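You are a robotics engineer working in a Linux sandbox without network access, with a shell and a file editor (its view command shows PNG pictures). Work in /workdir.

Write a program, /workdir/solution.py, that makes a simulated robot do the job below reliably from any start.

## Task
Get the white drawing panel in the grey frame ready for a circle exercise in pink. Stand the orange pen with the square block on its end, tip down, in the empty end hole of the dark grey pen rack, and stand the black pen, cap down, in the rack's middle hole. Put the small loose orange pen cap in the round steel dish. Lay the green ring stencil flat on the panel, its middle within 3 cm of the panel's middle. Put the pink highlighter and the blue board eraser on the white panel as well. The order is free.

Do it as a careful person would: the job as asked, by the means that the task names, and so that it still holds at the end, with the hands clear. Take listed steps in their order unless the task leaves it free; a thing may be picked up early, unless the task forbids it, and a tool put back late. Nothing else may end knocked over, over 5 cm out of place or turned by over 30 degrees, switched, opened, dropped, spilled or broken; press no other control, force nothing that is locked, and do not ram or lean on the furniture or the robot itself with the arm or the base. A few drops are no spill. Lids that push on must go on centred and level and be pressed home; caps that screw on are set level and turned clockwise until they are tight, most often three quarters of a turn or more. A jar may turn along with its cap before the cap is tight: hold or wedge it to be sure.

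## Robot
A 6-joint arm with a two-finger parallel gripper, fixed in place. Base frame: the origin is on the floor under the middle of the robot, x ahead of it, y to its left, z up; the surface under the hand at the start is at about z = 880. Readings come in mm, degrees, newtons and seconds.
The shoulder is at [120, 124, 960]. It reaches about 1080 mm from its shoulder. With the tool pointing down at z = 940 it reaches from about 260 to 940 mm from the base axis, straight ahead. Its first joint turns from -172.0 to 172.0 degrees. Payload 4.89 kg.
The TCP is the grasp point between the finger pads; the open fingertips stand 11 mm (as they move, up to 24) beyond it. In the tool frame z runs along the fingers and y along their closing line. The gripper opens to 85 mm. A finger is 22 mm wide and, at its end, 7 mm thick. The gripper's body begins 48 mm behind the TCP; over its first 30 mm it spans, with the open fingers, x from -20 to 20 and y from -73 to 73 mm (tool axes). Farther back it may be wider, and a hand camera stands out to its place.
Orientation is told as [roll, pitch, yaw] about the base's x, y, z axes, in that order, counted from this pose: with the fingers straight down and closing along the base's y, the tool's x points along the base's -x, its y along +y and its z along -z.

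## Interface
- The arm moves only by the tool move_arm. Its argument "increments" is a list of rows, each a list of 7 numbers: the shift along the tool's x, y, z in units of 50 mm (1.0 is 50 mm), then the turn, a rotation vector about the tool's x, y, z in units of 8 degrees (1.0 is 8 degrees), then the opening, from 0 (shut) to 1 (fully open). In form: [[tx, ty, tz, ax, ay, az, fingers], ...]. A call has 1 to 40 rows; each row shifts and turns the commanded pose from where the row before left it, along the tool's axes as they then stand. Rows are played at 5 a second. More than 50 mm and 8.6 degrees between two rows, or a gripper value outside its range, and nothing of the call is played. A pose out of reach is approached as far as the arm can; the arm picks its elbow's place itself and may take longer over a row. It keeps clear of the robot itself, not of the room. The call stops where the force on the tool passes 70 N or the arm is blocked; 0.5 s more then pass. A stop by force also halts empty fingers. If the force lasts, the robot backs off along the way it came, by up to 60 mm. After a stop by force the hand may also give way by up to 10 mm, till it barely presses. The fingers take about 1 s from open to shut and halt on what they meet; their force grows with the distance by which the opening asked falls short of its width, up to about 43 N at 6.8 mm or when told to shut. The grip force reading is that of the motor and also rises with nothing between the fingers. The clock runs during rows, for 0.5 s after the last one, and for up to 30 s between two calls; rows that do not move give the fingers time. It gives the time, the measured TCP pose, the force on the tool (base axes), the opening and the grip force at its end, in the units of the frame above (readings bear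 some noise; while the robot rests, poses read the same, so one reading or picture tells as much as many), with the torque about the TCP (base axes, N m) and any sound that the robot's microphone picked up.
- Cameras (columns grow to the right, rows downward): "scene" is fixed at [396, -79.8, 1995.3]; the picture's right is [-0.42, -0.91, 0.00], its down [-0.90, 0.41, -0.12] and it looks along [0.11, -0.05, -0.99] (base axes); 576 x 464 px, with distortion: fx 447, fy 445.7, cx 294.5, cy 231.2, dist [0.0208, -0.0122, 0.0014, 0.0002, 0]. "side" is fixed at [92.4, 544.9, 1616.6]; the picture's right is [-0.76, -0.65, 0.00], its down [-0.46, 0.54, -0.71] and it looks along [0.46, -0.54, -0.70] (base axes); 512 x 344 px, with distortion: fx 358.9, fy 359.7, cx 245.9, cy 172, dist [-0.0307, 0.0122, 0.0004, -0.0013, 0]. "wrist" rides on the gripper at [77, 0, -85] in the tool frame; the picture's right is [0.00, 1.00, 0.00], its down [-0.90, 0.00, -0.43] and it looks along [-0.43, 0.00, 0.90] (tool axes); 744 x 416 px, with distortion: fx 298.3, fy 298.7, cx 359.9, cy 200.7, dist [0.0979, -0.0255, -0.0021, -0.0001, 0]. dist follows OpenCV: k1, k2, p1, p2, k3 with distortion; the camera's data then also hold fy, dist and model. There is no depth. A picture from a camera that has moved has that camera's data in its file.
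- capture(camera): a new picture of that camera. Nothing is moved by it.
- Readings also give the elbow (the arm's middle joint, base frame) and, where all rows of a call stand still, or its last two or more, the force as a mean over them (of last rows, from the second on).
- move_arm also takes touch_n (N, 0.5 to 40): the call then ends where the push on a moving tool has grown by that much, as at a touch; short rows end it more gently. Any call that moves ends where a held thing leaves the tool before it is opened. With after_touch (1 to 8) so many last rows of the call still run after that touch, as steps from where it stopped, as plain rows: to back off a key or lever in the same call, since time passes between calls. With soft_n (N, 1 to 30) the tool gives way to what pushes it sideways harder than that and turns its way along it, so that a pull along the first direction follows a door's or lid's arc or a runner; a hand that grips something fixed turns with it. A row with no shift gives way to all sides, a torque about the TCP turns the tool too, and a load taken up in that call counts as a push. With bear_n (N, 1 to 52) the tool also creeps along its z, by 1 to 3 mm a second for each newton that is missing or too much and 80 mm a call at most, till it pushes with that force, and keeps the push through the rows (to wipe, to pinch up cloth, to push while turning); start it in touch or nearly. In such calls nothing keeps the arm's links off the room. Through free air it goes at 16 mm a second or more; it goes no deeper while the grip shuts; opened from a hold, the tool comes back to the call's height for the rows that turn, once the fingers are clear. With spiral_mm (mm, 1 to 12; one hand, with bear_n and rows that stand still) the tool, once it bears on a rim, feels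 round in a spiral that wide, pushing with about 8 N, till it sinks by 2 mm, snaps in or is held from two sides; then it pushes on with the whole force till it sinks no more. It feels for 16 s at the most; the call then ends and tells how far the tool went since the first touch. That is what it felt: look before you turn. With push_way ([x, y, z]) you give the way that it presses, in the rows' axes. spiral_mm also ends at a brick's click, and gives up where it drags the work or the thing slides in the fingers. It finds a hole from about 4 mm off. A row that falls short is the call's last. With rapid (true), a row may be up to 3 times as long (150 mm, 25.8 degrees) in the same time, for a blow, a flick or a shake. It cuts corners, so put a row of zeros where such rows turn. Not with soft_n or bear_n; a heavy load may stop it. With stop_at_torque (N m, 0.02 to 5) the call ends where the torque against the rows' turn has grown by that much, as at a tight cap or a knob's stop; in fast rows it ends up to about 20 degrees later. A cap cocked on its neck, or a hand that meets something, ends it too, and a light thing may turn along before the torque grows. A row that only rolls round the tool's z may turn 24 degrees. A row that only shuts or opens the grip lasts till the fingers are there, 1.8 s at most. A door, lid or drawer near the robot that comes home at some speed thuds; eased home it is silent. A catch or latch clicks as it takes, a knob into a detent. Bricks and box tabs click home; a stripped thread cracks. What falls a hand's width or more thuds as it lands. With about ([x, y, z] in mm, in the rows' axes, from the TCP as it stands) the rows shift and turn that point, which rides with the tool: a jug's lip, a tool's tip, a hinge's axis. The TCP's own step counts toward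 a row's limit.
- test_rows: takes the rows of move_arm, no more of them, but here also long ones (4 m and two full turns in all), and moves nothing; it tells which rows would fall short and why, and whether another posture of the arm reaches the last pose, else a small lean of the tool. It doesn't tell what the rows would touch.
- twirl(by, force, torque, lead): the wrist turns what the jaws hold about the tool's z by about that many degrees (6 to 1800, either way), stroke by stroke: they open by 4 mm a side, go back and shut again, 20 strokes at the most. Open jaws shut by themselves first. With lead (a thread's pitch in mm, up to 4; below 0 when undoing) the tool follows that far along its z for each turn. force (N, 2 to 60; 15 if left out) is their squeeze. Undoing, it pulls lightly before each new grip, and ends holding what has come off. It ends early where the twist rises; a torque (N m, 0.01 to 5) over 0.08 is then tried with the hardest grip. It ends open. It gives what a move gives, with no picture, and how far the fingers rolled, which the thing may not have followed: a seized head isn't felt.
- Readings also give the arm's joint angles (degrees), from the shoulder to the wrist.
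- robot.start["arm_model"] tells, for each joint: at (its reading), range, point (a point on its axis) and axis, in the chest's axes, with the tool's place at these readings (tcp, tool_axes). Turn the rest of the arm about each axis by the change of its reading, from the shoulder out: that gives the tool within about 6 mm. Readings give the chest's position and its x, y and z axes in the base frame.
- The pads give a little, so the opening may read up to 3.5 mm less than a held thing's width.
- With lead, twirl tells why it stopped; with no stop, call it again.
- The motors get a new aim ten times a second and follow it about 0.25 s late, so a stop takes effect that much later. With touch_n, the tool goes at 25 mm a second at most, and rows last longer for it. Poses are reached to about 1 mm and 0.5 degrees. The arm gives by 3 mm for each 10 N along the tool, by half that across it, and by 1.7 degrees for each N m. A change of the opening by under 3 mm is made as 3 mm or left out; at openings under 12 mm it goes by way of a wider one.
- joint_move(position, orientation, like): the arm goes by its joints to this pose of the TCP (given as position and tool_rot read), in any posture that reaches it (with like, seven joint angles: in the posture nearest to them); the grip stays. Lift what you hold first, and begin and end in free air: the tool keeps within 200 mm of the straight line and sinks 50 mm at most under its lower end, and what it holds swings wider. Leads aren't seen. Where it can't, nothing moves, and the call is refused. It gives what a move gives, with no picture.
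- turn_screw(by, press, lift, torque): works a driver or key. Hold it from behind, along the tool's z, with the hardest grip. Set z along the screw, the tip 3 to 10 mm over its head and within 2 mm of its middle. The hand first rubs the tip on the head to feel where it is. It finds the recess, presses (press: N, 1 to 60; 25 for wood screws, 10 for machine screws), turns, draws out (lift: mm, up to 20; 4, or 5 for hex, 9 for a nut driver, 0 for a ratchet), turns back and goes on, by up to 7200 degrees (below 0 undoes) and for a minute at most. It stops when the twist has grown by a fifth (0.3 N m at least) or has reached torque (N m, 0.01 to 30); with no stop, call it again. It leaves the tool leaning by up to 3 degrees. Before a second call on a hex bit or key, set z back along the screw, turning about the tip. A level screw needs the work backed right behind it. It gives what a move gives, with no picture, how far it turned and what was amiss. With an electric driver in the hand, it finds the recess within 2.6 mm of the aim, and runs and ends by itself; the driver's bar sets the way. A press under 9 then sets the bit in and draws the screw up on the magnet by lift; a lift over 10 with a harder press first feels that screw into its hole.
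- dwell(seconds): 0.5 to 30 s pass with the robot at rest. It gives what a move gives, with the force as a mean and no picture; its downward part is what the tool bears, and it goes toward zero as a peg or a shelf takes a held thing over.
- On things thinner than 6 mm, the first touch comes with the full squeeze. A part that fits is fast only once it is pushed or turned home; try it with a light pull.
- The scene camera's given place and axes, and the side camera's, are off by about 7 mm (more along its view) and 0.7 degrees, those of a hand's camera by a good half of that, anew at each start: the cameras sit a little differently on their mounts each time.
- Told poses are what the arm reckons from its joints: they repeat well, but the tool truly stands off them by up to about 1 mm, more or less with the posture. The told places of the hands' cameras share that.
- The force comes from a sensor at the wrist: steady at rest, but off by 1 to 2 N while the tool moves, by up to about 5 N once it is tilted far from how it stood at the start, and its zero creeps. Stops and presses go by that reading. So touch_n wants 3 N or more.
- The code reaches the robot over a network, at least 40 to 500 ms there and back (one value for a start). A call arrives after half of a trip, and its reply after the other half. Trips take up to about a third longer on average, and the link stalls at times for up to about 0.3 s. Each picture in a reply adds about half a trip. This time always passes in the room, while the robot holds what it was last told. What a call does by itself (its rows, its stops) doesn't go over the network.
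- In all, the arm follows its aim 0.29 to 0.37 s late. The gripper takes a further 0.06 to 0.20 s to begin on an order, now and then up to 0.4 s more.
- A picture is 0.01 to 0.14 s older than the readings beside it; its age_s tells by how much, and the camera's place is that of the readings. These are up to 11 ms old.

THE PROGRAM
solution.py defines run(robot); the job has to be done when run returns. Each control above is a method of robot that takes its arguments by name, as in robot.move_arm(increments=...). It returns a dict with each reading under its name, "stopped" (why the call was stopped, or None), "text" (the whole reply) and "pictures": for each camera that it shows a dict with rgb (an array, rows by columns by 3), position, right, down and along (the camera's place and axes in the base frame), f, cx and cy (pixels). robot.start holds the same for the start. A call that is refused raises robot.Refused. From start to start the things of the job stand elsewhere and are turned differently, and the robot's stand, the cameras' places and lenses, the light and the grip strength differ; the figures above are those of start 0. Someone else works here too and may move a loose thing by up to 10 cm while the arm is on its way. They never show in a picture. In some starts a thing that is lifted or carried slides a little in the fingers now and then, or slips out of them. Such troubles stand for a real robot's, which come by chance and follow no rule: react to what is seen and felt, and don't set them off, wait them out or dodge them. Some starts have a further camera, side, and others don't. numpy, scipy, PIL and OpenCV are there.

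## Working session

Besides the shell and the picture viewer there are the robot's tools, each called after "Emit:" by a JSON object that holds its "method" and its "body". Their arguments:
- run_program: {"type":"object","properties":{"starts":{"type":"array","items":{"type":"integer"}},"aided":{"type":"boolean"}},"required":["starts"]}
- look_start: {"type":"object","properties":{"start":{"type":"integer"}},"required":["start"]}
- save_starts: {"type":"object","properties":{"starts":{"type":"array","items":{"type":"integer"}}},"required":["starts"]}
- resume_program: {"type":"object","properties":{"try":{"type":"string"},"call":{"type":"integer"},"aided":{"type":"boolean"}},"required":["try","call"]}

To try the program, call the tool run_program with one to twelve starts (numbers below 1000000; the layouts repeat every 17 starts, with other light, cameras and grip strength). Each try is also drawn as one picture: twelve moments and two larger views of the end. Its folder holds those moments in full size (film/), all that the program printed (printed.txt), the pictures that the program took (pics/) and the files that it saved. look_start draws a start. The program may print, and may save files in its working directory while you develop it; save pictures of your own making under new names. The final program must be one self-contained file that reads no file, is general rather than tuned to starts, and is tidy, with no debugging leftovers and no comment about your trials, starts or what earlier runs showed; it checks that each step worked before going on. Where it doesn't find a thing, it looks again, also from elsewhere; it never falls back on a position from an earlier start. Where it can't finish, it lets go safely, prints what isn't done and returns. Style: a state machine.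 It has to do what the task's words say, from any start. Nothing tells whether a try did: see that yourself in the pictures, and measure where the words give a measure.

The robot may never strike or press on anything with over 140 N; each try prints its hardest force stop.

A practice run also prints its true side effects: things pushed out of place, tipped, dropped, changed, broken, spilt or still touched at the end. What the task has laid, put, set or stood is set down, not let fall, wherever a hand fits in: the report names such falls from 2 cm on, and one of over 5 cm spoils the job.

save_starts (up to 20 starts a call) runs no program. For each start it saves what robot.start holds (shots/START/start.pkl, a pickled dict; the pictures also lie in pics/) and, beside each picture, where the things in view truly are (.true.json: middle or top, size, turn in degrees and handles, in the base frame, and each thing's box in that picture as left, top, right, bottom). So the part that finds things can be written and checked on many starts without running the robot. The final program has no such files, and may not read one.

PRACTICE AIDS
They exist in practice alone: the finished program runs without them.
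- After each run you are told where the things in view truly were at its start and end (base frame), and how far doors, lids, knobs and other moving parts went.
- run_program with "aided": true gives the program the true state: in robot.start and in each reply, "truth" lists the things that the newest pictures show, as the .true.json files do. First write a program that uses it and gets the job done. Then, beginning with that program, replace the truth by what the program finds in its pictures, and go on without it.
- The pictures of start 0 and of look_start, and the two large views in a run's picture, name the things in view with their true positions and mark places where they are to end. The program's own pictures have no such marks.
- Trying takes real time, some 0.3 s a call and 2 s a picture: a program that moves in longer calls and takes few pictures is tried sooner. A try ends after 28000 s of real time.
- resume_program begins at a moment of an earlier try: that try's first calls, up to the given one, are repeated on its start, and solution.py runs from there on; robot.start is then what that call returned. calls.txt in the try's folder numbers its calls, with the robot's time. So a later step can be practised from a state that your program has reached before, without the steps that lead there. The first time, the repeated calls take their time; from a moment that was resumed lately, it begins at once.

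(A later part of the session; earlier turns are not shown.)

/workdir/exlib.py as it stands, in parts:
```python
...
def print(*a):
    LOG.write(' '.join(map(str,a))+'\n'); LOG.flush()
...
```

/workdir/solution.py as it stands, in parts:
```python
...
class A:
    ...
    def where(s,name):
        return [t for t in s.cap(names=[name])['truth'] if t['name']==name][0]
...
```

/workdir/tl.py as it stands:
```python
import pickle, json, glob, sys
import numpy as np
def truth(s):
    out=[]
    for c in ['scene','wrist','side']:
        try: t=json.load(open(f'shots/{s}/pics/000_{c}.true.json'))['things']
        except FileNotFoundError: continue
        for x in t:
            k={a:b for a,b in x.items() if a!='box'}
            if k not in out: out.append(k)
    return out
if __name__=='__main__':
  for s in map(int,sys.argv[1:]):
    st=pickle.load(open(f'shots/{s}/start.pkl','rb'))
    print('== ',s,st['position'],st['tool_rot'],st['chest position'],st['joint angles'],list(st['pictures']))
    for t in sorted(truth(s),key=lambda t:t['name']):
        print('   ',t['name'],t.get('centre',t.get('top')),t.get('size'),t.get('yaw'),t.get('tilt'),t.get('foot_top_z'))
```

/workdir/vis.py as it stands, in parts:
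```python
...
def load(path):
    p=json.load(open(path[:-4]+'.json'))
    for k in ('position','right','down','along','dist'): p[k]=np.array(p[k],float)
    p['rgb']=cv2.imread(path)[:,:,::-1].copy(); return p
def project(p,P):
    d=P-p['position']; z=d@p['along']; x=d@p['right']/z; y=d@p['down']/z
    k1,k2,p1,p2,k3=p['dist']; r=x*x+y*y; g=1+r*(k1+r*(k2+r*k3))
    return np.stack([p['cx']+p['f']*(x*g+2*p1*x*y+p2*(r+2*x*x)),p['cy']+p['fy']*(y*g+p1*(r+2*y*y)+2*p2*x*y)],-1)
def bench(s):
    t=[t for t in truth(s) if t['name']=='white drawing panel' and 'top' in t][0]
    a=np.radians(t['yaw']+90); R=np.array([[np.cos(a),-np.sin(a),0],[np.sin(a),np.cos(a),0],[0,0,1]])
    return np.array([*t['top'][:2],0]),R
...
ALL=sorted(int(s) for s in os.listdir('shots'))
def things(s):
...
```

View /workdir/v/a.png

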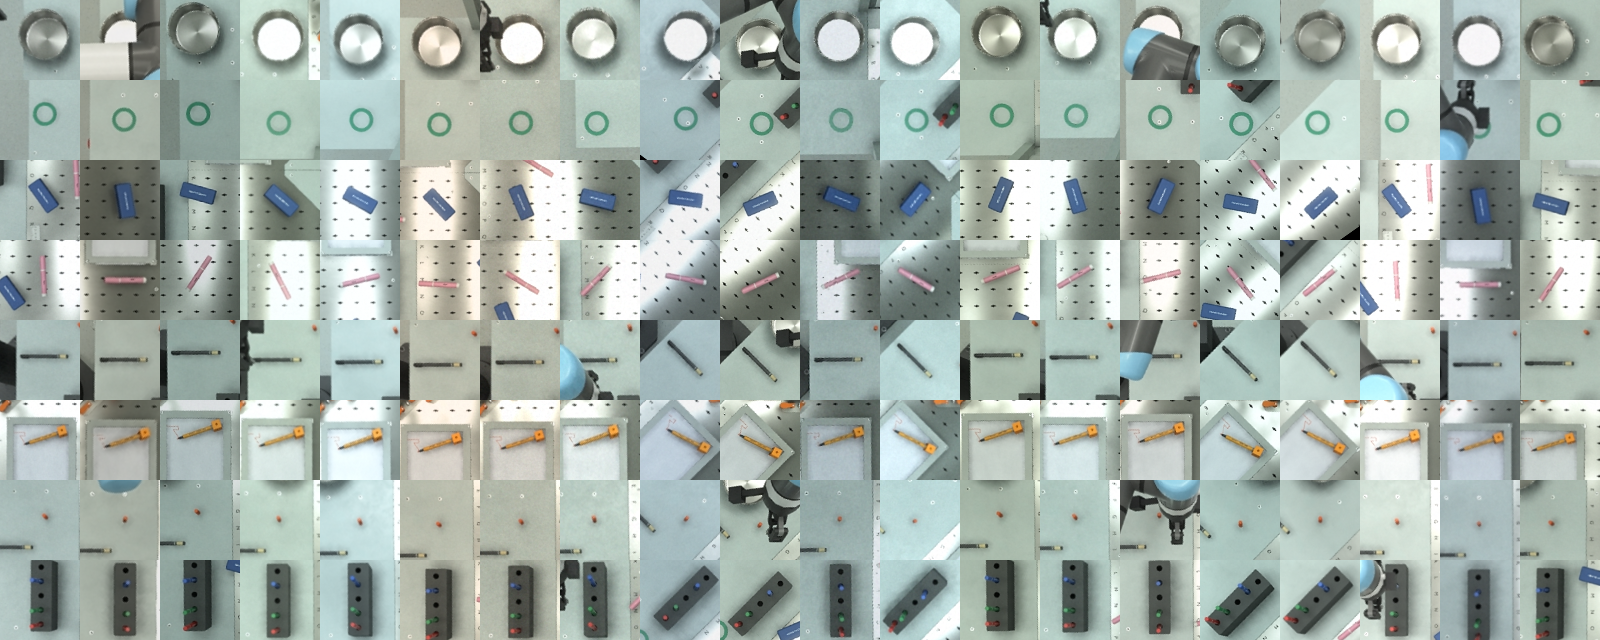

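```bash
cd /workdir; python3 - <<'E'
from vis import *
import collections
def chroma(rgb):
    L=np.log(rgb.astype(np.float32)+12)
    uv=np.stack([L[...,0]-L[...,1],L[...,2]-L[...,1]],-1)
    g=rgb.max(2); ok=(g>70)&(g<245)
    m=np.median(uv[ok],0); return uv-m,m,np.median(rgb.mean(2)[ok])
S=collections.defaultdict(list); casts=[]
for s in ALL:
    T=things(s); c,R=bench(s)
    for cam in ('scene','wrist'):
        p=load(f'shots/{s}/pics/000_{cam}.png'); uv,m,lum=chroma(p['rgb']); casts.append([*m,lum])
        sat=np.hypot(uv[...,0],uv[...,1]); ang=np.degrees(np.arctan2(uv[...,1],uv[...,0]))
        items={k:(T[k][0],r) for k,r in (('ring',45),('eraser',40),('highlighter',50),('orange pen',50),('cap',30)) if k in T}
        items['lever']=(c+R@[-107,191,894],30); items['yellow']=(c+R@[25,-720,890],30)
        items['redpen']=(c+R@[-258,-408,1000],25); items['panel']=(c+R@[0,-30,885],30); items['bench']=(c+R@[-330,-200,880],20); items['frame']=(c+R@[-92,0,890],3)
        items['tape']=(c+R@[-308,-96,888],2); items['board']=(c+R@[200,-450,880],20); items['rack']=(c+R@[-240,-324,948],3);items['pen']=(c+R@[-370,-96,890],1)
        for k,(P,r) in items.items():
            if cam=='scene' and k in('tape','frame','pen','rack'): continue
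            q=project(p,P); d=(P-p['position'])@p['along']; rp=int(r*p['f']/d)+1
            u,v=int(round(q[0])),int(round(q[1]))
            if u<rp or v<rp or u>=uv.shape[1]-rp or v>=uv.shape[0]-rp: continue
            if cam=='wrist' and v>240 and not 290<u<440: continue
            sl=np.s_[v-rp:v+rp+1,u-rp:u+rp+1]; st=sat[sl].ravel()
            if k in('panel','bench','frame','tape','board','rack','pen'): sel=st>=0
            else: sel=st>0.6*np.percentile(st,99.5)
            x=np.median(uv[sl].reshape(-1,2)[sel],0)
            S[k,cam].append([np.hypot(*x),np.degrees(np.arctan2(x[1],x[0])),*x,np.median(p['rgb'][sl].mean(2).ravel()[sel])/lum])
np.set_printoptions(precision=2,suppress=True,linewidth=200)
print('cast',np.percentile(casts,[0,50,100],axis=0).T.ravel())
for k in sorted(S):
    a=np.array(S[k]); P=np.percentile(a,[8,50,92],axis=0).T
    print(f'{k[0]:12}{k[1]:6}',len(a),'sat',P[0],'ang',P[1].round(),'u',P[2],'v',P[3],'lum',P[4])
E
```

```text
cast [ -0.17  -0.08   0.01  -0.11  -0.04   0.04 119.67 163.17 207.33]
bench       scene  57 sat [0.02 0.02 0.03] ang [128. 153. 164.] u [-0.02 -0.02 -0.01] v [0.01 0.01 0.01] lum [0.86 1.11 1.19]
bench       wrist  46 sat [0.01 0.01 0.02] ang [117. 145. 161.] u [-0.02 -0.01 -0.  ] v [0.   0.01 0.01] lum [1.04 1.12 1.28]
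board       scene  40 sat [0.02 0.02 0.04] ang [-97. -83.   9.] u [-0.01  0.    0.02] v [-0.04 -0.02  0.  ] lum [0.57 0.64 0.83]
board       wrist  6 sat [0.02 0.03 0.1 ] ang [-79. -72.  40.] u [-0.03  0.01  0.01] v [-0.03 -0.02  0.08] lum [0.57 0.69 0.88]
cap         scene  57 sat [0.39 0.55 0.62] ang [-25. -22. -18.] u [0.37 0.51 0.57] v [-0.26 -0.2  -0.12] lum [0.58 0.67 0.83]
cap         wrist  44 sat [0.63 0.71 0.78] ang [-27. -25. -22.] u [0.57 0.64 0.69] v [-0.36 -0.3  -0.23] lum [0.46 0.57 0.87]
eraser      scene  57 sat [0.35 0.43 0.49] ang [116. 119. 122.] u [-0.26 -0.21 -0.15] v [0.31 0.37 0.41] lum [0.57 0.64 0.7 ]
eraser      wrist  16 sat [0.48 0.5  0.52] ang [123. 124. 124.] u [-0.29 -0.28 -0.26] v [0.41 0.42 0.43] lum [0.49 0.53 0.62]
frame       wrist  31 sat [0.   0.01 0.02] ang [-92.   7.  62.] u [-0.    0.01  0.02] v [-0.    0.    0.02] lum [0.95 1.04 1.22]
highlighter scene  57 sat [0.29 0.34 0.37] ang [17. 18. 19.] u [0.27 0.32 0.35] v [0.09 0.11 0.12] lum [0.93 0.99 1.1 ]
highlighter wrist  18 sat [0.38 0.4  0.58] ang [ 5. 18. 19.] u [0.36 0.38 0.57] v [0.03 0.12 0.13] lum [0.63 0.95 1.1 ]
lever       scene  57 sat [0.66 0.74 0.82] ang [-45. -42. -39.] u [0.51 0.55 0.58] v [-0.57 -0.48 -0.42] lum [0.7  0.77 0.85]
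lever       wrist  29 sat [0.87 0.96 1.01] ang [-52. -50. -46.] u [0.6  0.62 0.64] v [-0.79 -0.73 -0.63] lum [0.69 0.74 0.86]
orange pen  scene  57 sat [0.53 0.7  0.88] ang [-60. -58. -55.] u [0.3  0.35 0.46] v [-0.75 -0.59 -0.44] lum [0.75 0.82 0.95]
orange pen  wrist  21 sat [0.85 0.92 0.96] ang [-64. -61. -59.] u [0.38 0.43 0.49] v [-0.84 -0.8  -0.76] lum [0.66 0.73 0.89]
panel       scene  57 sat [0.05 0.06 0.06] ang [56. 65. 70.] u [0.02 0.02 0.03] v [0.05 0.05 0.05] lum [1.22 1.3  1.41]
panel       wrist  18 sat [0.05 0.06 0.07] ang [38. 53. 62.] u [0.03 0.04 0.05] v [0.03 0.05 0.05] lum [1.2  1.28 1.48]
pen         wrist  41 sat [0.01 0.03 0.04] ang [37. 61. 94.] u [-0.    0.01  0.03] v [0.01 0.02 0.04] lum [0.42 0.5  1.07]
rack        wrist  32 sat [0.   0.01 0.67] ang [-50.  26. 126.] u [-0.36  0.01  0.01] v [-0.    0.    0.56] lum [0.4  0.44 0.57]
redpen      scene  57 sat [0.52 0.63 0.74] ang [-2. -1.  0.] u [0.52 0.63 0.74] v [-0.02 -0.01  0.  ] lum [0.41 0.51 0.62]
redpen      wrist  21 sat [0.93 0.98 1.01] ang [-2. -2. -2.] u [0.93 0.98 1.01] v [-0.04 -0.03 -0.03] lum [0.4  0.44 0.48]
ring        scene  57 sat [0.31 0.44 0.52] ang [-164. -163. -162.] u [-0.5  -0.42 -0.29] v [-0.15 -0.13 -0.09] lum [0.65 0.7  0.83]
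ring        wrist  19 sat [0.41 0.58 0.66] ang [-164. -163. -161.] u [-0.63 -0.55 -0.39] v [-0.18 -0.17 -0.13] lum [0.61 0.7  0.76]
tape        wrist  50 sat [0.05 0.18 0.24] ang [-74. -63. -57.] u [0.02 0.08 0.11] v [-0.22 -0.16 -0.04] lum [0.69 1.02 1.2 ]
yellow      scene  34 sat [0.82 0.92 1.3 ] ang [-80. -77. -76.] u [0.2  0.21 0.23] v [-1.28 -0.9  -0.8 ] lum [0.65 0.86 0.93]
```

```bash
cd /workdir; python3 - <<'E'
from vis import *
import glob
def ortho(p,c,yaw,hx,hy,res,z):
    a=np.radians(yaw); ex=np.array([np.cos(a),np.sin(a),0]); ey=np.array([-np.sin(a),np.cos(a),0])
    X,Y=np.meshgrid(np.arange(-hx,hx,res),np.arange(hy,-hy,-res))
    P=np.array([c[0],c[1],z])+X[...,None]*ex+Y[...,None]*ey
    uv=project(p,P).astype(np.float32); im=cv2.remap(p['rgb'],uv[...,0],uv[...,1],cv2.INTER_CUBIC)[:,:,::-1].copy()
    for x in range(-hx,hx,10):
        u=int((x+hx)/res); cv2.line(im,(u,0),(u,8),(0,0,255)); cv2.putText(im,str(x),(u,20),0,0.35,(0,0,255))
    for y in range(-hy,hy,5):
        v=int((hy-y)/res); cv2.line(im,(0,v),(8,v),(0,0,255))
    return im
a=ortho(load('runs/002_start0/pics/009_wrist.png'),(432,-22),0,90,15,0.15,886)
b=ortho(load('runs/002_start0/pics/018_wrist.png'),(809,167),17,90,20,0.15,894)
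c=ortho(load('shots/7/pics/000_wrist.png'),things(7)['highlighter'][0],things(7)['highlighter'][1],90,20,0.15,889)
d=ortho(load('shots/7/pics/000_wrist.png'),things(7)['eraser'][0],things(7)['eraser'][1],90,30,0.15,908)
cv2.imwrite('v/a.png',np.vstack([a,b,c,d]))
E
```

```text
(no output)
```

View /workdir/v/a.png

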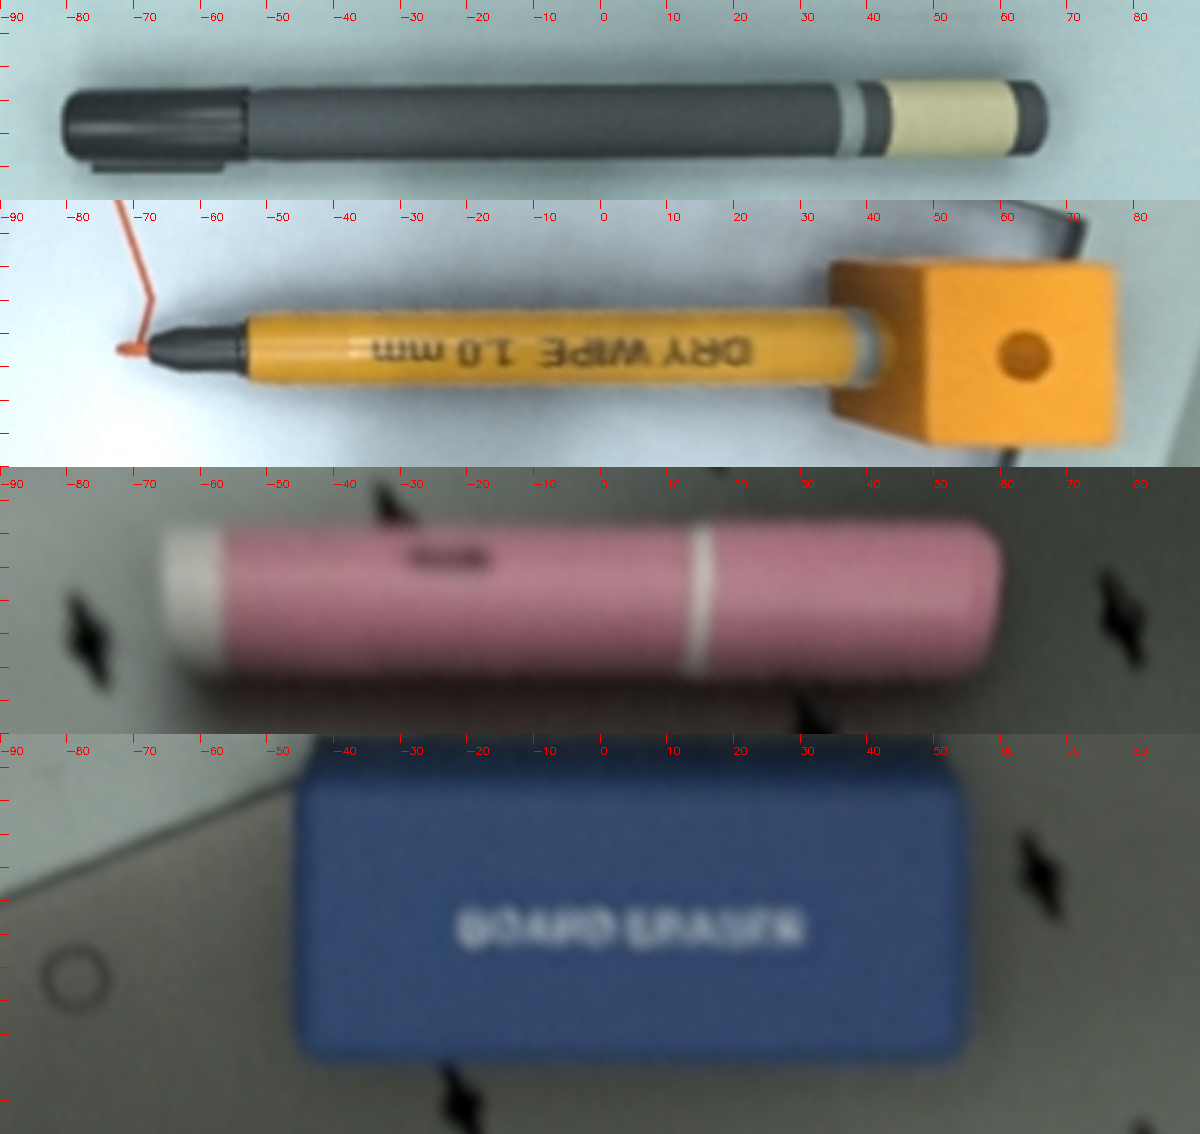

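```bash
mkdir -p /workdir/src; cd /workdir/src; cat > a_head.py <<'E'
"""Gets the drawing panel ready for a circle exercise.

The scene camera gives a first idea of where things are.  The wrist camera is
then calibrated on the bench, and each thing is found from close by, by fitting
the outline of its model to the picture.  A state machine (class Job) takes the
things in turn: find, grasp, carry low, set down by touch, check.

Lengths are in mm, angles in degrees, places in the robot's base frame.
"""

import itertools
from dataclasses import dataclass
from functools import cached_property

import cv2
import numpy as np
from scipy.ndimage import map_coordinates
from scipy.optimize import least_squares, minimize
from scipy.spatial.transform import Rotation

# --------------------------------------------------------------------------
# Geometry
# --------------------------------------------------------------------------

X, Y, Z = np.eye(3)
TOOL_DOWN = np.diag([-1.0, 1.0, -1.0])


def turn(axis, degrees):
    return cv2.Rodrigues(np.radians(degrees) * np.asarray(axis, float))[0]


def turn_vector(axes):
    return np.degrees(Rotation.from_matrix(axes).as_rotvec())


def wrap(degrees):
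    return (degrees + 180.0) % 360.0 - 180.0


def bearing(vector):
    return float(np.degrees(np.arctan2(vector[1], vector[0])))


def length(vector):
    return float(np.linalg.norm(vector))


def ramp(value, zero, one):
    return np.clip((value - zero) / (one - zero), 0.0, 1.0)


@dataclass
class Pose:
    """A place and three axes (the columns of a matrix)."""

    at: np.ndarray
    axes: np.ndarray

    def __call__(self, points):
        return np.asarray(points, float) @ self.axes.T + self.at

    def __matmul__(self, other):
        return Pose(self(other.at), self.axes @ other.axes)

    def inverse(self):
        return Pose(-self.at @ self.axes, self.axes.T)

    def shifted(self, by):
        return Pose(self.at + by, self.axes)

    def at_height(self, z):
        return self.shifted((z - self.at[2]) * Z)

    @property
    def yaw(self):
        return bearing(self.axes[:, 0])


def box(x, y, z):
    return np.array(list(itertools.product(x, y, z)), float)


def disc(radius, z, x=0.0):
    angle = np.linspace(0, 2 * np.pi, 32, endpoint=False)
    return np.column_stack([x + radius * np.cos(angle), radius * np.sin(angle), np.full(32, z)])


def rod(start, end, radius):
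    """A cylinder along x."""
    return np.vstack([disc(radius, x)[::2, [2, 0, 1]] for x in (start, end)])


E
cat > b_models.py <<'E'
# --------------------------------------------------------------------------
# What the things look like
# --------------------------------------------------------------------------

BENCH_HEIGHT = 880.0
PANEL_HALF, PANEL_TOP = np.array([75.0, 125.0]), 5.0
FRAME_HALF, FRAME_TOP = np.array([106.0, 156.0]), 10.0
RACK_HALF, RACK_TOP = np.array([106.0, 31.0]), 68.0
HOLE_PITCH, HOLE_RADIUS, HOLE_DEPTH = 42.0, 8.5, 62.0
PEN_RADIUS, PEN_TOP = 5.6, 152.0
DISH_RADIUS, DISH_FLOOR_RADIUS, DISH_TOP = 73.0, 60.0, 42.0
RING_OUTER, RING_INNER = 36.0, 25.0


@dataclass
class Part:
    """A convex piece of one look; sign -1 marks an opening in another piece."""

    look: str
    points: np.ndarray
    sign: float = 1.0


@dataclass
class Model:
    """A thing in one way of resting.  Its x runs along its length, a pen's from tip to rear.

    half: its half size.  rests: where along x it touches down, and how high its
    origin's line then is.  period: the turn after which it looks the same (0 if round).
    """

    parts: list
    half: tuple
    rests: tuple
    period: float
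    detail: float = 3.0
    least_fit: float = 0.5


def block_model(look, half, **more):
    sides = [(-h, h) for h in half]
    rests = ((-0.8 * half[0], half[2]), (0.8 * half[0], half[2]))
    return Model([Part(look, box(*sides))], half, rests, 180.0, **more)


def ring_model():
    parts = [Part("green", disc(RING_OUTER, 0.5)), Part("green", disc(RING_INNER, 0.5), -1.0)]
    return Model(parts, (RING_OUTER, RING_OUTER, 1.0), ((0.0, 1.0),), 0.0)


def dish_model():
    parts = [Part("edge", disc(DISH_RADIUS, DISH_TOP)), Part("edge", disc(DISH_FLOOR_RADIUS, 1.0), -1.0)]
    return Model(parts, (DISH_RADIUS, DISH_RADIUS, DISH_TOP), ((0.0, 0.0),), 0.0, detail=5.0)


def panel_model():
    x, y = PANEL_HALF
    parts = [Part("white", box((-x, x), (-y, y), (FRAME_TOP - 2.0,)))]
    return Model(parts, (*FRAME_HALF, FRAME_TOP), ((0.0, 0.0),), 180.0, detail=9.0)


def rack_model():
    x, y = RACK_HALF
    parts = [Part("dark", box((-x, x), (-y, y), (0.0, RACK_TOP)))]
    return Model(parts, (x, y, RACK_TOP), ((0.0, 0.0),), 180.0, detail=5.0)


MODELS = {
    "panel": [panel_model()],
    "rack": [rack_model()],
    "dish": [dish_model()],
    "ring": [ring_model()],
    "eraser": [block_model("blue", (51.0, 22.0, 14.0)), block_model("blue", (51.0, 14.0, 22.0))],
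    "highlighter": [
        Model([Part("pink", rod(-57, 57, 8.5))], (65.0, 8.5, 8.5), ((-50.0, 8.5), (50.0, 8.5)), 180.0)
    ],
    "cap": [
        Model([Part("vermilion", rod(-13.5, 13.5, PEN_RADIUS)[:, [1, 2, 0]])],
              (PEN_RADIUS, PEN_RADIUS, 13.5), ((0.0, 13.5),), 0.0),
        Model([Part("vermilion", rod(-13.5, 13.5, PEN_RADIUS))],
              (13.5, PEN_RADIUS, PEN_RADIUS), ((0.0, PEN_RADIUS),), 180.0),
    ],
    "black pen": [
        Model([Part("slim", rod(-72.5, 41.5, PEN_RADIUS)), Part("beige", rod(49, 67.5, PEN_RADIUS))],
              (72.5, PEN_RADIUS, PEN_RADIUS), ((-65.0, PEN_RADIUS), (65.0, PEN_RADIUS)), 360.0)
    ],
    "orange pen": [
        Model([Part("orange", rod(-49.5, 39.5, PEN_RADIUS)),
               Part("orange", box((43.5, 68.5), (-12.5, 12.5), (-12.5, 12.5)))],
              (68.5, 12.5, 12.5), ((-49.5, PEN_RADIUS), (43.5, 12.5)), 360.0)
    ],
}
HOLE = Model([Part("black", disc(HOLE_RADIUS, 0.0))], (HOLE_RADIUS, HOLE_RADIUS, 0.0), (), 0.0)


@dataclass
class Sighting:
    model: Model
    pose: Pose
    fit: float = 0.0


E
cat > c_vision.py <<'E'
# --------------------------------------------------------------------------
# Pictures
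# --------------------------------------------------------------------------

# Hue, hue tolerance and half of the usual saturation, in the plane log(R/G), log(B/G).
COLOURS = {
    "green": (-163.0, 16.0, 0.22),
    "blue": (122.0, 16.0, 0.22),
    "pink": (21.0, 11.0, 0.17),
    "orange": (-60.0, 11.0, 0.36),
    "vermilion": (-24.0, 9.0, 0.28),
    "beige": (-65.0, 22.0, 0.10),
}


def finger_reach(opening):
    """How far the fingertips stand beyond the TCP."""
    return float(np.interp(opening, [0, 20, 30, 44, 60, 72, 85], [24.4, 24.4, 23.7, 22.0, 19.1, 15.8, 11.1]))


class View:
    """One picture with its camera."""

    def __init__(self, picture):
        self.rgb = np.asarray(picture["rgb"], np.float32)
        axes = np.column_stack([picture["right"], picture["down"], picture["along"]])
        self.told = Pose(np.array(picture["position"], float), Rotation.from_matrix(axes).as_matrix())
        self.camera = self.told
        self.focal = np.array([picture["f"], picture.get("fy", picture["f"])], float)
        self.middle = np.array([picture["cx"], picture["cy"]], float)
        self.dist = np.array(picture.get("dist", np.zeros(5)), float)
        self.open = np.ones(self.rgb.shape[:2], np.float32)
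        self.maps = {}

    def project(self, points):
        seen = self.camera.inverse()(points)
        depth = np.maximum(seen[..., 2], 1.0)
        x, y = (np.clip(seen[..., i] / depth, -1.6, 1.6) for i in (0, 1))
        k1, k2, p1, p2, k3 = self.dist
        r2 = np.minimum(x * x + y * y, 2.4)
        radial = 1 + r2 * (k1 + r2 * (k2 + r2 * k3))
        bent = [x * radial + 2 * p1 * x * y + p2 * (r2 + 2 * x * x),
                y * radial + 2 * p2 * x * y + p1 * (r2 + 2 * y * y)]
        return np.stack(bent, axis=-1) * self.focal + self.middle

    def pixel_size(self, point):
        return max(float(self.camera.inverse()(point)[2]), 30.0) / self.focal[0]

    def hide_fingers(self, tool, opening):
        """Marks the part of a wrist picture that the gripper fills."""
        tip, inner = finger_reach(opening) + 2, opening / 2 - 1
        for side in (-1, 1):
            pad = box((-13, 13), side * np.array([inner, inner + 14]), (tip - 36, tip))
            links = np.vstack([box((-16, 16), side * np.array([inner - 2, inner + 26]), (tip - 32,)),
                               box((-20, 20), side * np.array([8, 78]), (-50,))])
            for points in (pad, links):
                outline = cv2.convexHull(self.project(tool(points)).astype(np.int32))
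                cv2.fillConvexPoly(self.open, outline, 0.0)

    def sample(self, image, pixels):
        return map_coordinates(image, [pixels[..., 1], pixels[..., 0]], order=1, mode="constant")

    def top_view(self, image, places):
        pixels = self.project(places).astype(np.float32)
        return cv2.remap(image, pixels[..., 0], pixels[..., 1], cv2.INTER_LINEAR)

    @cached_property
    def plain(self):
        """The pixels that are neither dark nor burnt out; most of them are grey."""
        brightest = self.rgb.max(axis=2)
        return (brightest > 70) & (brightest < 245) | (brightest == np.median(brightest).round())

    @cached_property
    def chroma(self):
        logs = np.log(cv2.GaussianBlur(self.rgb, (0, 0), 0.6) + 12.0)
        chroma = logs[..., [0, 2]] - logs[..., [1]]
        return chroma - np.median(chroma[self.plain], axis=0)

    @cached_property
    def light(self):
        logs = np.log(cv2.GaussianBlur(self.rgb.mean(axis=2), (0, 0), 0.6) + 12.0)
        return logs - np.median(logs[self.plain])

    def looks(self, look):
        """A map that is higher, by about 1, where the picture has this look."""
        if look not in self.maps:
            self.maps[look] = self._look_map(look).astype(np.float32)
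        return self.maps[look]

    def _look_map(self, look):
        red, blue = self.chroma[..., 0], self.chroma[..., 1]
        strength = np.hypot(red, blue)
        grey = ramp(strength, 0.35, 0.2)
        if look in COLOURS:
            hue, tolerance, half = COLOURS[look]
            off = np.abs(wrap(np.degrees(np.arctan2(blue, red)) - hue))
            found = ramp(strength, 0.6 * half, 1.4 * half) * ramp(off, 1.6 * tolerance, tolerance)
            return found * ramp(strength, 0.6, 0.4) if look == "beige" else found
        if look == "white":
            tint = cv2.GaussianBlur(0.5 * red + 0.85 * blue, (0, 0), 1.0)
            return np.clip(tint / 0.045, -1.2, 1.4) * grey
        if look == "slim":
            height = max(self.camera.at[2] - BENCH_HEIGHT, 100.0)
            size = 2 * int(14.0 * self.focal[0] / height) + 3
            kernel = cv2.getStructuringElement(cv2.MORPH_ELLIPSE, (size, size))
            return ramp(cv2.morphologyEx(self.light, cv2.MORPH_BLACKHAT, kernel), 0.12, 0.6) * grey
        if look == "dark":
            return ramp(self.light, -0.25, -0.65)
        if look == "black":
            return -self.light / 0.5
        return np.clip(-self.light / 0.25, -1.0, 2.0)


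def outline_fit(view, model, pose, reach):
    """How well the picture changes across the model's outline: 1 is a full step all round.

    Gives the mean over the whole outline, and the share of the outline that is in view.
    """
    steps = np.array([0.35, 0.7, 1.0]) * max(reach / view.pixel_size(pose.at), 1.5)
    gain = total = seen = 0.0
    for part in model.parts:
        corners = cv2.convexHull(view.project(pose(part.points)).astype(np.float32))[:, 0].astype(float)
        sides = np.roll(corners, -1, axis=0) - corners
        spans = np.linalg.norm(sides, axis=1) + 1e-9
        ends = np.cumsum(spans)
        along = (np.arange(120) + 0.5) / 120 * ends[-1]
        side = np.searchsorted(ends, along)
        way = sides[side] / spans[side, None]
        points = corners[side] + way * (along - ends[side] + spans[side])[:, None]
        outward = steps[:, None, None] * way[:, ::-1] * (1.0, -1.0)
        image = view.looks(part.look)
        step = (view.sample(image, points - outward) - view.sample(image, points + outward)).mean(axis=0)
        step = np.abs(step) if part.look == "edge" else part.sign * step
        visible = view.sample(view.open, points - outward[-1]) * view.sample(view.open, points + outward[-1])
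        gain += ends[-1] * np.mean(1.25 * np.tanh(step / 0.9) * visible)
        seen += ends[-1] * np.mean(visible)
        total += ends[-1]
    return gain / total, seen / total


def fit_outline(view, model, place, scales, stiffness=0.0):
    """Fits place(change) to the picture; scales are the changes that move it by about 1 mm."""
    scales = np.array(scales, float)

    def misfit(change, reach):
        return stiffness * np.sum(change ** 2) - outline_fit(view, model, place(change * scales), reach)[0]

    change = np.zeros(len(scales))
    for reach in (2.0 * model.detail, model.detail):
        simplex = np.vstack([change, change + 0.8 * reach * np.eye(len(scales))])
        options = {"initial_simplex": simplex, "xatol": 0.05, "fatol": 1e-3, "maxfev": 220}
        change = minimize(misfit, change, args=(reach,), method="Nelder-Mead", options=options).x
    pose = place(change * scales)
    fit, seen = outline_fit(view, model, pose, model.detail)
    return Sighting(model, pose, fit / max(seen, 0.7))


def template(model, look, yaw, step):
    """The model's parts of one look from above: positive on them, negative around them."""
    margin = 2.5 * model.detail
    half = int((length(model.half[:2]) + margin) / step) + 2
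    filled = np.zeros((2 * half + 1, 2 * half + 1), np.uint8)
    for part in model.parts:
        if part.look == look:
            corners = ((part.points @ turn(Z, yaw).T)[:, :2] / step + half) * 16
            cv2.fillConvexPoly(filled, cv2.convexHull(corners.astype(np.int32)), int(part.sign > 0), shift=4)
    around = (cv2.distanceTransform(1 - filled, cv2.DIST_L2, 3) * step <= margin) & (filled == 0)
    return (filled / filled.sum() - around / around.sum()).astype(np.float32)


def likely_places(view, model, middle, radius, height, allowed, count):
    """The places (x, y, yaw) where the model, seen from above, matches best."""
    step = max(model.detail * 0.7, radius / 300.0)
    offsets = np.arange(-radius - model.half[0], radius + model.half[0], step)
    xs, ys = np.meshgrid(middle[0] + offsets, middle[1] + offsets)
    places = np.stack([xs, ys, np.full_like(xs, height)], axis=-1)
    looks = sorted({part.look for part in model.parts})
    tops = {look: view.top_view(view.looks(look) * view.open, places) for look in looks}
    if any(np.ptp(top) < 0.3 for top in tops.values()):
        return []
    turn_step = np.clip(1.2 * np.degrees(model.detail * 2 / max(model.half[:2])), 4.0, 30.0)
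    yaws = np.arange(0.0, model.period, turn_step) if model.period else [0.0]
    best, best_yaw = np.full(xs.shape, -np.inf), np.zeros(xs.shape)
    for yaw in yaws:
        match = np.mean([cv2.filter2D(tops[look], -1, template(model, look, yaw, step),
                                      borderType=cv2.BORDER_CONSTANT) for look in looks], axis=0)
        best_yaw[match > best] = yaw
        best = np.maximum(best, match)
    best[(view.top_view(view.open, places) < 0.5) | ~allowed(places)] = -np.inf
    found = []
    while len(found) < count and best.max() > 0.15:
        peak = np.unravel_index(best.argmax(), best.shape)
        found.append((xs[peak], ys[peak], best_yaw[peak]))
        best[np.hypot(xs - xs[peak], ys - ys[peak]) < max(0.6 * max(model.half[:2]), 20.0)] = -np.inf
    return found


def calibrate_mount(views, middle):
    """Finds how the wrist camera truly sits, from marks on the bench seen in several views.

    Gives the correction in the camera's own axes and the height of the bench, or None.
    """
    offsets = np.arange(-260.0, 260.0)
    xs, ys = np.meshgrid(middle[0] + offsets, middle[1] + offsets)
    places = np.stack([xs, ys, np.full_like(xs, middle[2])], axis=-1)
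    patch, roam = 11, 15
    tops = [cv2.GaussianBlur(view.top_view(view.light, places), (0, 0), 1.0) for view in views]
    room = np.ones((2 * (patch + roam) + 1,) * 2, np.uint8)
    clear = [cv2.erode((view.top_view(view.open, places) > 0.99).astype(np.uint8), room, borderValue=0)
             for view in views]
    pairs = []
    for first, second in itertools.combinations(range(len(views)), 2):
        marks = cv2.goodFeaturesToTrack(tops[first], 80, 0.02, 18, mask=clear[first] & clear[second],
                                        blockSize=9)
        for u, v in [] if marks is None else marks[:, 0].astype(int):
            window = patch + roam
            match = cv2.matchTemplate(tops[second][v - window:v + window + 1, u - window:u + window + 1],
                                      tops[first][v - patch:v + patch + 1, u - patch:u + patch + 1],
                                      cv2.TM_CCOEFF_NORMED)
            _, peak, _, (i, j) = cv2.minMaxLoc(match)
            if peak > 0.85 and 0 < i < 2 * roam and 0 < j < 2 * roam:
                fine = [(a - c) / (2 * (a - 2 * b + c) - 1e-9)
                        for a, b, c in (match[j, i - 1:i + 2], match[j - 1:j + 2, i])]
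                moved = places[v, u] + (i - roam + fine[0], j - roam + fine[1], 0.0)
                pairs.append([(views[k].told, views[k].camera.inverse()(point))
                              for k, point in ((first, places[v, u]), (second, moved))])
    if len(pairs) < 40:
        return None
    origins = np.array([[told.at for told, _ in pair] for pair in pairs])
    axes = np.array([[told.axes for told, _ in pair] for pair in pairs])
    rays = np.array([[ray for _, ray in pair] for pair in pairs])

    def gaps(values):
        starts = origins + axes @ values[:3]
        ways = np.einsum("pkij,pkj->pki", axes @ turn(values[3:6], 1.0), rays)
        hits = starts + ways * ((middle[2] + values[6] - starts[..., 2]) / ways[..., 2])[..., None]
        return (hits[:, 0] - hits[:, 1])[:, :2]

    def residuals(values):
        return np.concatenate([gaps(values).ravel(), values / [4, 4, 6, 0.4, 0.4, 0.4, 6]])

    values = np.zeros(7)
    for tolerance in (4.0, 1.5, 0.7):
        values = least_squares(residuals, values, loss="cauchy", f_scale=tolerance).x
    if np.sum(np.linalg.norm(gaps(values), axis=1) < 1.5) < 30:
        return None
    return Pose(values[:3], turn(values[3:6], 1.0)), middle[2] + values[6]


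E
cat > d_cell.py <<'E'
# --------------------------------------------------------------------------
# The bench and what is on it
# --------------------------------------------------------------------------

# The bench and what is bolted to it, from the middle of the drawing frame (x away from
# the bench's front edge).  Fixtures: x, y, yaw, half length, half width, bottom, top.
WORK_AREA = np.array([(-450.0, 330.0), (-795.0, 445.0)])
FIXTURES = [
    (-79, 222, 45, 62, 24, 0, 285),      # wire stands
    (21, 272, 45, 62, 24, 0, 305),
    (-160, 425, 0, 26, 26, 0, 1200),     # posts
    (-160, -775, 0, 26, 26, 0, 1200),
    (-151, 401, 0, 50, 50, 290, 520),    # guard switch
    (400, 425, 0, 560, 16, 0, 1200),     # side walls
    (400, -775, 0, 560, 16, 0, 1200),
    (400, 270, 0, 150, 45, 0, 260),      # ramp
    (115, -700, 0, 52, 72, 0, 45),       # tray
    (25, -675, 0, 25, 110, 0, 28),       # wand
]


def obstacle(middle, yaw, half, bottom, top, corner=0.0, wall=0.0):
    """An upright prism with round corners; with a wall it is hollow."""
    return [*middle[:2], np.cos(np.radians(yaw)), np.sin(np.radians(yaw)), *half[:2], bottom, top, corner, wall]


def distances(points, obstacles, widen=0.0):
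    """From each point to the nearest obstacle, these being widened sideways."""
    x, y, cos, sin, half_x, half_y, bottom, top, corner, wall = np.array(obstacles, float).T
    dx, dy, z = points[..., 0, None] - x, points[..., 1, None] - y, points[..., 2, None]
    u = np.abs(dx * cos + dy * sin) - half_x + corner
    v = np.abs(dy * cos - dx * sin) - half_y + corner
    flat = np.hypot(np.maximum(u, 0), np.maximum(v, 0)) + np.minimum(np.maximum(u, v), 0) - corner
    flat = np.where(wall > 0, np.abs(flat + wall / 2) - wall / 2, flat) - widen
    steep = np.maximum(bottom - z, z - top)
    apart = np.hypot(np.maximum(flat, 0), np.maximum(steep, 0)) + np.minimum(np.maximum(flat, steep), 0)
    return apart.min(axis=-1)


class Bench:
    """Where things were last seen."""

    def __init__(self):
        self.height = BENCH_HEIGHT
        self.seen = {}

    def pose(self, name):
        return self.seen[name].pose

    def note(self, name, sighting):
        """Keeps the panel's x pointing away from the robot, and the rack's as it was."""
        pose = sighting.pose
        if name == "panel":
            ahead = pose.at * (1, 1, 0)
        elif name == "rack" and name in self.seen:
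            ahead = self.pose(name).axes[:, 0]
        else:
            ahead = pose.axes[:, 0]
        if pose.axes[:, 0] @ ahead < 0:
            sighting.pose = Pose(pose.at, turn(Z, 180) @ pose.axes)
        self.seen[name] = sighting

    def covers(self, points, margin=0.0):
        if "panel" not in self.seen:
            return np.ones(np.shape(points)[:-1], bool)
        local = self.pose("panel").inverse()(points)[..., :2]
        return np.all((local > WORK_AREA[:, 0] + margin) & (local < WORK_AREA[:, 1] - margin), axis=-1)

    def surface(self, point):
        """The height of what a small thing would rest on here."""
        if "panel" in self.seen:
            local = np.abs(self.pose("panel").inverse()(point)[:2])
            if np.all(local < PANEL_HALF):
                return self.height + PANEL_TOP
            if np.all(local < FRAME_HALF):
                return self.height + FRAME_TOP
        return self.height

    def resting(self, model, x, y, yaw):
        """The pose of a thing that rests at this place."""
        pose = Pose(np.array([x, y, self.height]), turn(Z, yaw))
        if model.rests[0][1] == 0:
            return pose
        heights = [self.surface(pose(along * X)) + above for along, above in model.rests]
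        if len(heights) == 1:
            return pose.at_height(heights[0])
        (first, _), (second, _) = model.rests
        slope = (heights[1] - heights[0]) / (second - first)
        tilted = Pose(pose.at, pose.axes @ turn(Y, -np.degrees(np.arcsin(slope))))
        return tilted.at_height(heights[0] - slope * first)

    def hole(self, index):
        """The mouth of a hole of the rack; 0 is the middle one, 2 the end one that is empty at first."""
        return self.pose("rack")((index * HOLE_PITCH, 0.0, RACK_TOP))

    def obstacles(self, without=()):
        floor = self.height
        found = [obstacle((0, 0), 0, (150, 150), 0, floor + 150, 150)]
        for name, sighting in self.seen.items():
            pose, half = sighting.pose, sighting.model.half
            if name in without:
                continue
            if name == "panel":
                found.append(obstacle(pose.at, pose.yaw, FRAME_HALF, floor - 50, floor + FRAME_TOP,
                                      wall=FRAME_HALF[0] - PANEL_HALF[0]))
                found += [obstacle(pose((x, y, 0)), pose.yaw + yaw, size, floor + bottom - 50, floor + top)
                          for x, y, yaw, *size, bottom, top in FIXTURES]
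            elif name == "rack":
                found.append(obstacle(pose.at, pose.yaw, RACK_HALF, floor - 50, floor + RACK_TOP))
                radius = PEN_RADIUS + 3
                found += [obstacle(self.hole(index), 0, (radius, radius), floor, floor + PEN_TOP, radius)
                          for index in (-2, -1, 1)]
            elif name == "dish":
                found.append(obstacle(pose.at, 0, (DISH_RADIUS + 3,) * 2, floor - 50, floor + DISH_TOP,
                                      DISH_RADIUS + 3, DISH_RADIUS + 3 - DISH_FLOOR_RADIUS))
            else:
                flat = Pose(pose.at, turn(Z, pose.yaw))
                size = np.abs(flat.inverse()(pose(box(*[(-h, h) for h in half])))).max(axis=0)
                corner = 0.0 if sighting.model.period else min(size[:2])
                found.append(obstacle(pose.at, pose.yaw, size, floor - 50, pose.at[2] + size[2], corner))
        return found

    def refit(self, view, model, x, y, yaw):
        """Fits a resting thing to a picture, from a place near by."""
        def place(change):
            shift = turn(Z, yaw) @ (change[0], change[1], 0.0)
            return self.resting(model, x + shift[0], y + shift[1], yaw + sum(change[2:]))

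        scales = [1.0, 1.0] + [np.degrees(1.5 / max(model.half[:2]))] * bool(model.period)
        return fit_outline(view, model, place, scales)

    def search(self, view, name, middle, radius):
        """All that looks like the thing within this radius, the best first."""
        found = []
        for rank, model in enumerate(MODELS[name]):
            height = self.height + (model.rests[0][1] or 0.6 * model.half[2])
            for place in likely_places(view, model, middle, radius, height, self.covers, 3):
                sighting = self.refit(view, model, *place)
                sighting.fit -= 0.04 * rank
                if sighting.fit > model.least_fit:
                    found.append(sighting)
        return sorted(found, key=lambda sighting: -sighting.fit)


E
cd ..; cat > build.sh <<'E'
#!/bin/bash
cd /workdir; cat src/[a-x]_*.py > prog.py; cp prog.py solution.py
if [ "$1" = dbg ]; then cat src/z_debug.py >> solution.py; fi
E
chmod +x build.sh; ./build.sh; cat > t_scene.py <<'E'
import sys,time
from vis import load,things,ALL,bench as bf
import numpy as np
from prog import *
np.set_printoptions(precision=2,suppress=True,linewidth=200)
names=['panel','rack','dish','ring','eraser','highlighter','cap','black pen','orange pen']
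for m in MODELS.values():
    for x in m: x.least_fit=0.2
for s in ALL[int(sys.argv[1])::int(sys.argv[2])]:
    T=things(s); v=View(load(f'shots/{s}/pics/000_scene.png')); b=Bench(); t0=time.time()
    mid=v.camera.at+v.camera.axes[:,2]*(880-v.camera.at[2])/v.camera.axes[2,2]
    out=f'{s:4d}'
    for n in names:
        f=b.search(v,n,mid,850)
        if not f: out+='  --none--     '; continue
        e=length((f[0].pose.at-T[n][0])[:2]) if n in T else -1
        other=max([x.fit for x in f if n in T and length((x.pose.at-T[n][0])[:2])>60],default=0)
        out+=f' {"!" if e>50 else " "}{e:3.0f} {f[0].fit:.2f}/{other:.2f}'
        if n=='panel' and e<50: b.note(n,f[0])
    print(out,round(time.time()-t0),flush=True)
E
export OMP_NUM_THREADS=1 OPENBLAS_NUM_THREADS=1; (python3 t_scene.py 0 4 > o1.txt 2>&1 & python3 t_scene.py 1 4 > o2.txt 2>&1; wait); echo '     panel          rack           dish           ring           eraser        highl          cap            black          orange'; cat o1.txt o2.txt
```

```text
     panel          rack           dish           ring           eraser        highl          cap            black          orange
   0   47 0.54/0.26    5 0.81/0.37    9 0.85/0.40  --none--         4 0.63/0.00    1 0.69/0.00    5 0.87/0.30 !807 0.53/0.53    7 0.74/0.00 24
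   4 ! 52 0.51/0.41   11 0.74/0.52    9 0.74/0.45   18 0.88/0.00   14 0.88/0.39   16 0.74/0.00 !626 0.59/0.59 !827 0.58/0.58    6 0.74/0.27 24
   8   11 0.40/0.34    9 0.86/0.49    6 0.82/0.62    8 0.91/0.00    8 0.83/0.00   10 0.87/0.00    6 0.75/0.57    7 0.87/0.00    8 0.63/0.36 23
  12    7 0.44/0.42   13 0.85/0.21   17 0.69/0.60   14 0.95/0.00   12 0.48/0.00   14 0.91/0.00   14 0.88/0.67   14 0.87/0.49   17 0.72/0.00 23
  16   34 0.46/0.35   14 0.69/0.50    8 0.89/0.46   15 0.93/0.00   15 0.79/0.00   27 0.67/0.00   12 0.82/0.35 ! 92 0.56/0.56   11 0.75/0.29 21
 103   12 0.45/0.44    4 0.86/0.50    5 0.83/0.38    9 0.91/0.00    2 0.83/0.00    4 0.83/0.00    7 0.82/0.45   10 0.84/0.00    5 0.70/0.29 23
 107 !970 0.45/0.45   14 0.92/0.64   23 0.80/0.46   14 0.94/0.00    9 0.79/0.00   16 0.90/0.00   19 0.79/0.54   20 0.65/0.50   17 0.75/0.40 18
 111 ! 53 0.45/0.42   14 0.70/0.41 !496 0.81/0.81   11 0.91/0.00   16 0.65/0.00   17 0.80/0.00 !589 0.53/0.53   17 0.85/0.51   20 0.66/0.25 21
 115    2 0.47/0.32   12 0.78/0.00    8 0.67/0.62   10 0.95/0.00   10 0.65/0.00    6 0.87/0.00   10 0.90/0.38    9 0.86/0.00   10 0.76/0.27 22
 119 !267 0.62/0.62   30 0.84/0.39   28 0.69/0.62   37 0.93/0.00   31 0.64/0.00   28 0.89/0.00   29 0.85/0.70   36 0.87/0.69   28 0.72/0.21 25
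 123   23 0.44/0.39    9 0.88/0.44   12 0.86/0.67    8 0.94/0.00    9 0.73/0.00   11 0.86/0.00   12 0.89/0.53    9 0.87/0.44   12 0.74/0.00 22
 127   10 0.47/0.40    5 0.85/0.24    6 0.79/0.60    4 0.94/0.00    6 0.82/0.00    6 0.89/0.00    4 0.79/0.63    5 0.87/0.20    8 0.65/0.34 22
 131 !242 0.54/0.54   12 0.91/0.37   13 0.89/0.54   12 0.95/0.00   12 0.77/0.00    9 0.84/0.00   14 0.86/0.44   18 0.89/0.00   13 0.76/0.28 23
 135   22 0.72/0.54   14 0.84/0.27   23 0.69/0.45   13 0.95/0.00   17 0.44/0.00   18 0.87/0.00   22 0.90/0.56   18 0.73/0.38   29 0.78/0.31 24
 139 !702 0.48/0.48    5 0.84/0.41    6 0.82/0.61    7 0.94/0.00    3 0.52/0.37    2 0.89/0.00    1 0.86/0.51    6 0.59/0.48    3 0.71/0.34 20
   1   16 0.44/0.38    6 0.90/0.46    8 0.89/0.42    7 0.93/0.00    7 0.79/0.00    4 0.87/0.00   10 0.83/0.38   11 0.88/0.00    8 0.76/0.32 25
   5 !227 0.44/0.44   10 0.89/0.45    9 0.83/0.56    9 0.93/0.00   12 0.84/0.24    8 0.89/0.00    9 0.88/0.52    6 0.87/0.00   11 0.73/0.26 23
   9   27 0.52/0.40   20 0.89/0.51   24 0.97/0.37   19 0.93/0.00   19 0.47/0.00   21 0.85/0.00   22 0.85/0.40   23 0.86/0.36   24 0.74/0.25 23
  13   40 0.48/0.43    7 0.89/0.00    9 0.84/0.37    6 0.94/0.00    7 0.64/0.00    4 0.73/0.00   10 0.90/0.46    6 0.88/0.00   11 0.76/0.35 22
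 100   21 0.45/0.28   21 0.74/0.00   18 0.69/0.62   24 0.94/0.00   18 0.51/0.00   20 0.89/0.00   18 0.87/0.63   16 0.85/0.00   13 0.66/0.20 22
 104    2 0.37/0.25    3 0.83/0.00    5 0.86/0.41    3 0.94/0.00    5 0.54/0.00    2 0.84/0.00    4 0.72/0.59    7 0.84/0.25    6 0.56/0.37 23
 108 ! 80 0.37/0.37   16 0.89/0.00   18 0.89/0.56   17 0.93/0.00   15 0.54/0.00   13 0.89/0.00   19 0.83/0.57   15 0.87/0.00   22 0.71/0.27 22
 112   31 0.41/0.38   15 0.87/0.00   19 0.82/0.50   15 0.95/0.00   17 0.60/0.00   20 0.89/0.00   18 0.92/0.42   17 0.87/0.47   19 0.76/0.00 20
 116   16 0.48/0.47    4 0.82/0.00 !362 0.67/0.67   11 0.93/0.00    6 0.50/0.00    8 0.90/0.00    3 0.89/0.55    8 0.88/0.00    5 0.75/0.27 24
 120 !977 0.66/0.66   22 0.64/0.49   16 0.82/0.71   25 0.86/0.00   25 0.68/0.00   22 0.81/0.00   18 0.87/0.40   22 0.88/0.57   18 0.76/0.36 23
 124   18 0.46/0.43   12 0.88/0.21   12 0.61/0.48   14 0.94/0.00   15 0.47/0.00   17 0.90/0.00   12 0.91/0.60   17 0.87/0.00   14 0.67/0.22 25
 128   29 0.50/0.49   15 0.94/0.00   18 0.84/0.57   16 0.95/0.00   18 0.77/0.00   15 0.86/0.00   18 0.92/0.37   15 0.88/0.00   19 0.80/0.00 24
 132    1 0.48/0.37   13 0.84/0.40   10 0.90/0.37   12 0.92/0.00    4 0.48/0.00    7 0.86/0.00   11 0.86/0.61    9 0.84/0.00    7 0.66/0.00 22
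 136   23 0.43/0.39   14 0.86/0.00   15 0.71/0.62   13 0.94/0.00   13 0.80/0.00   15 0.87/0.00   15 0.90/0.35   12 0.89/0.31   15 0.77/0.37 22
```

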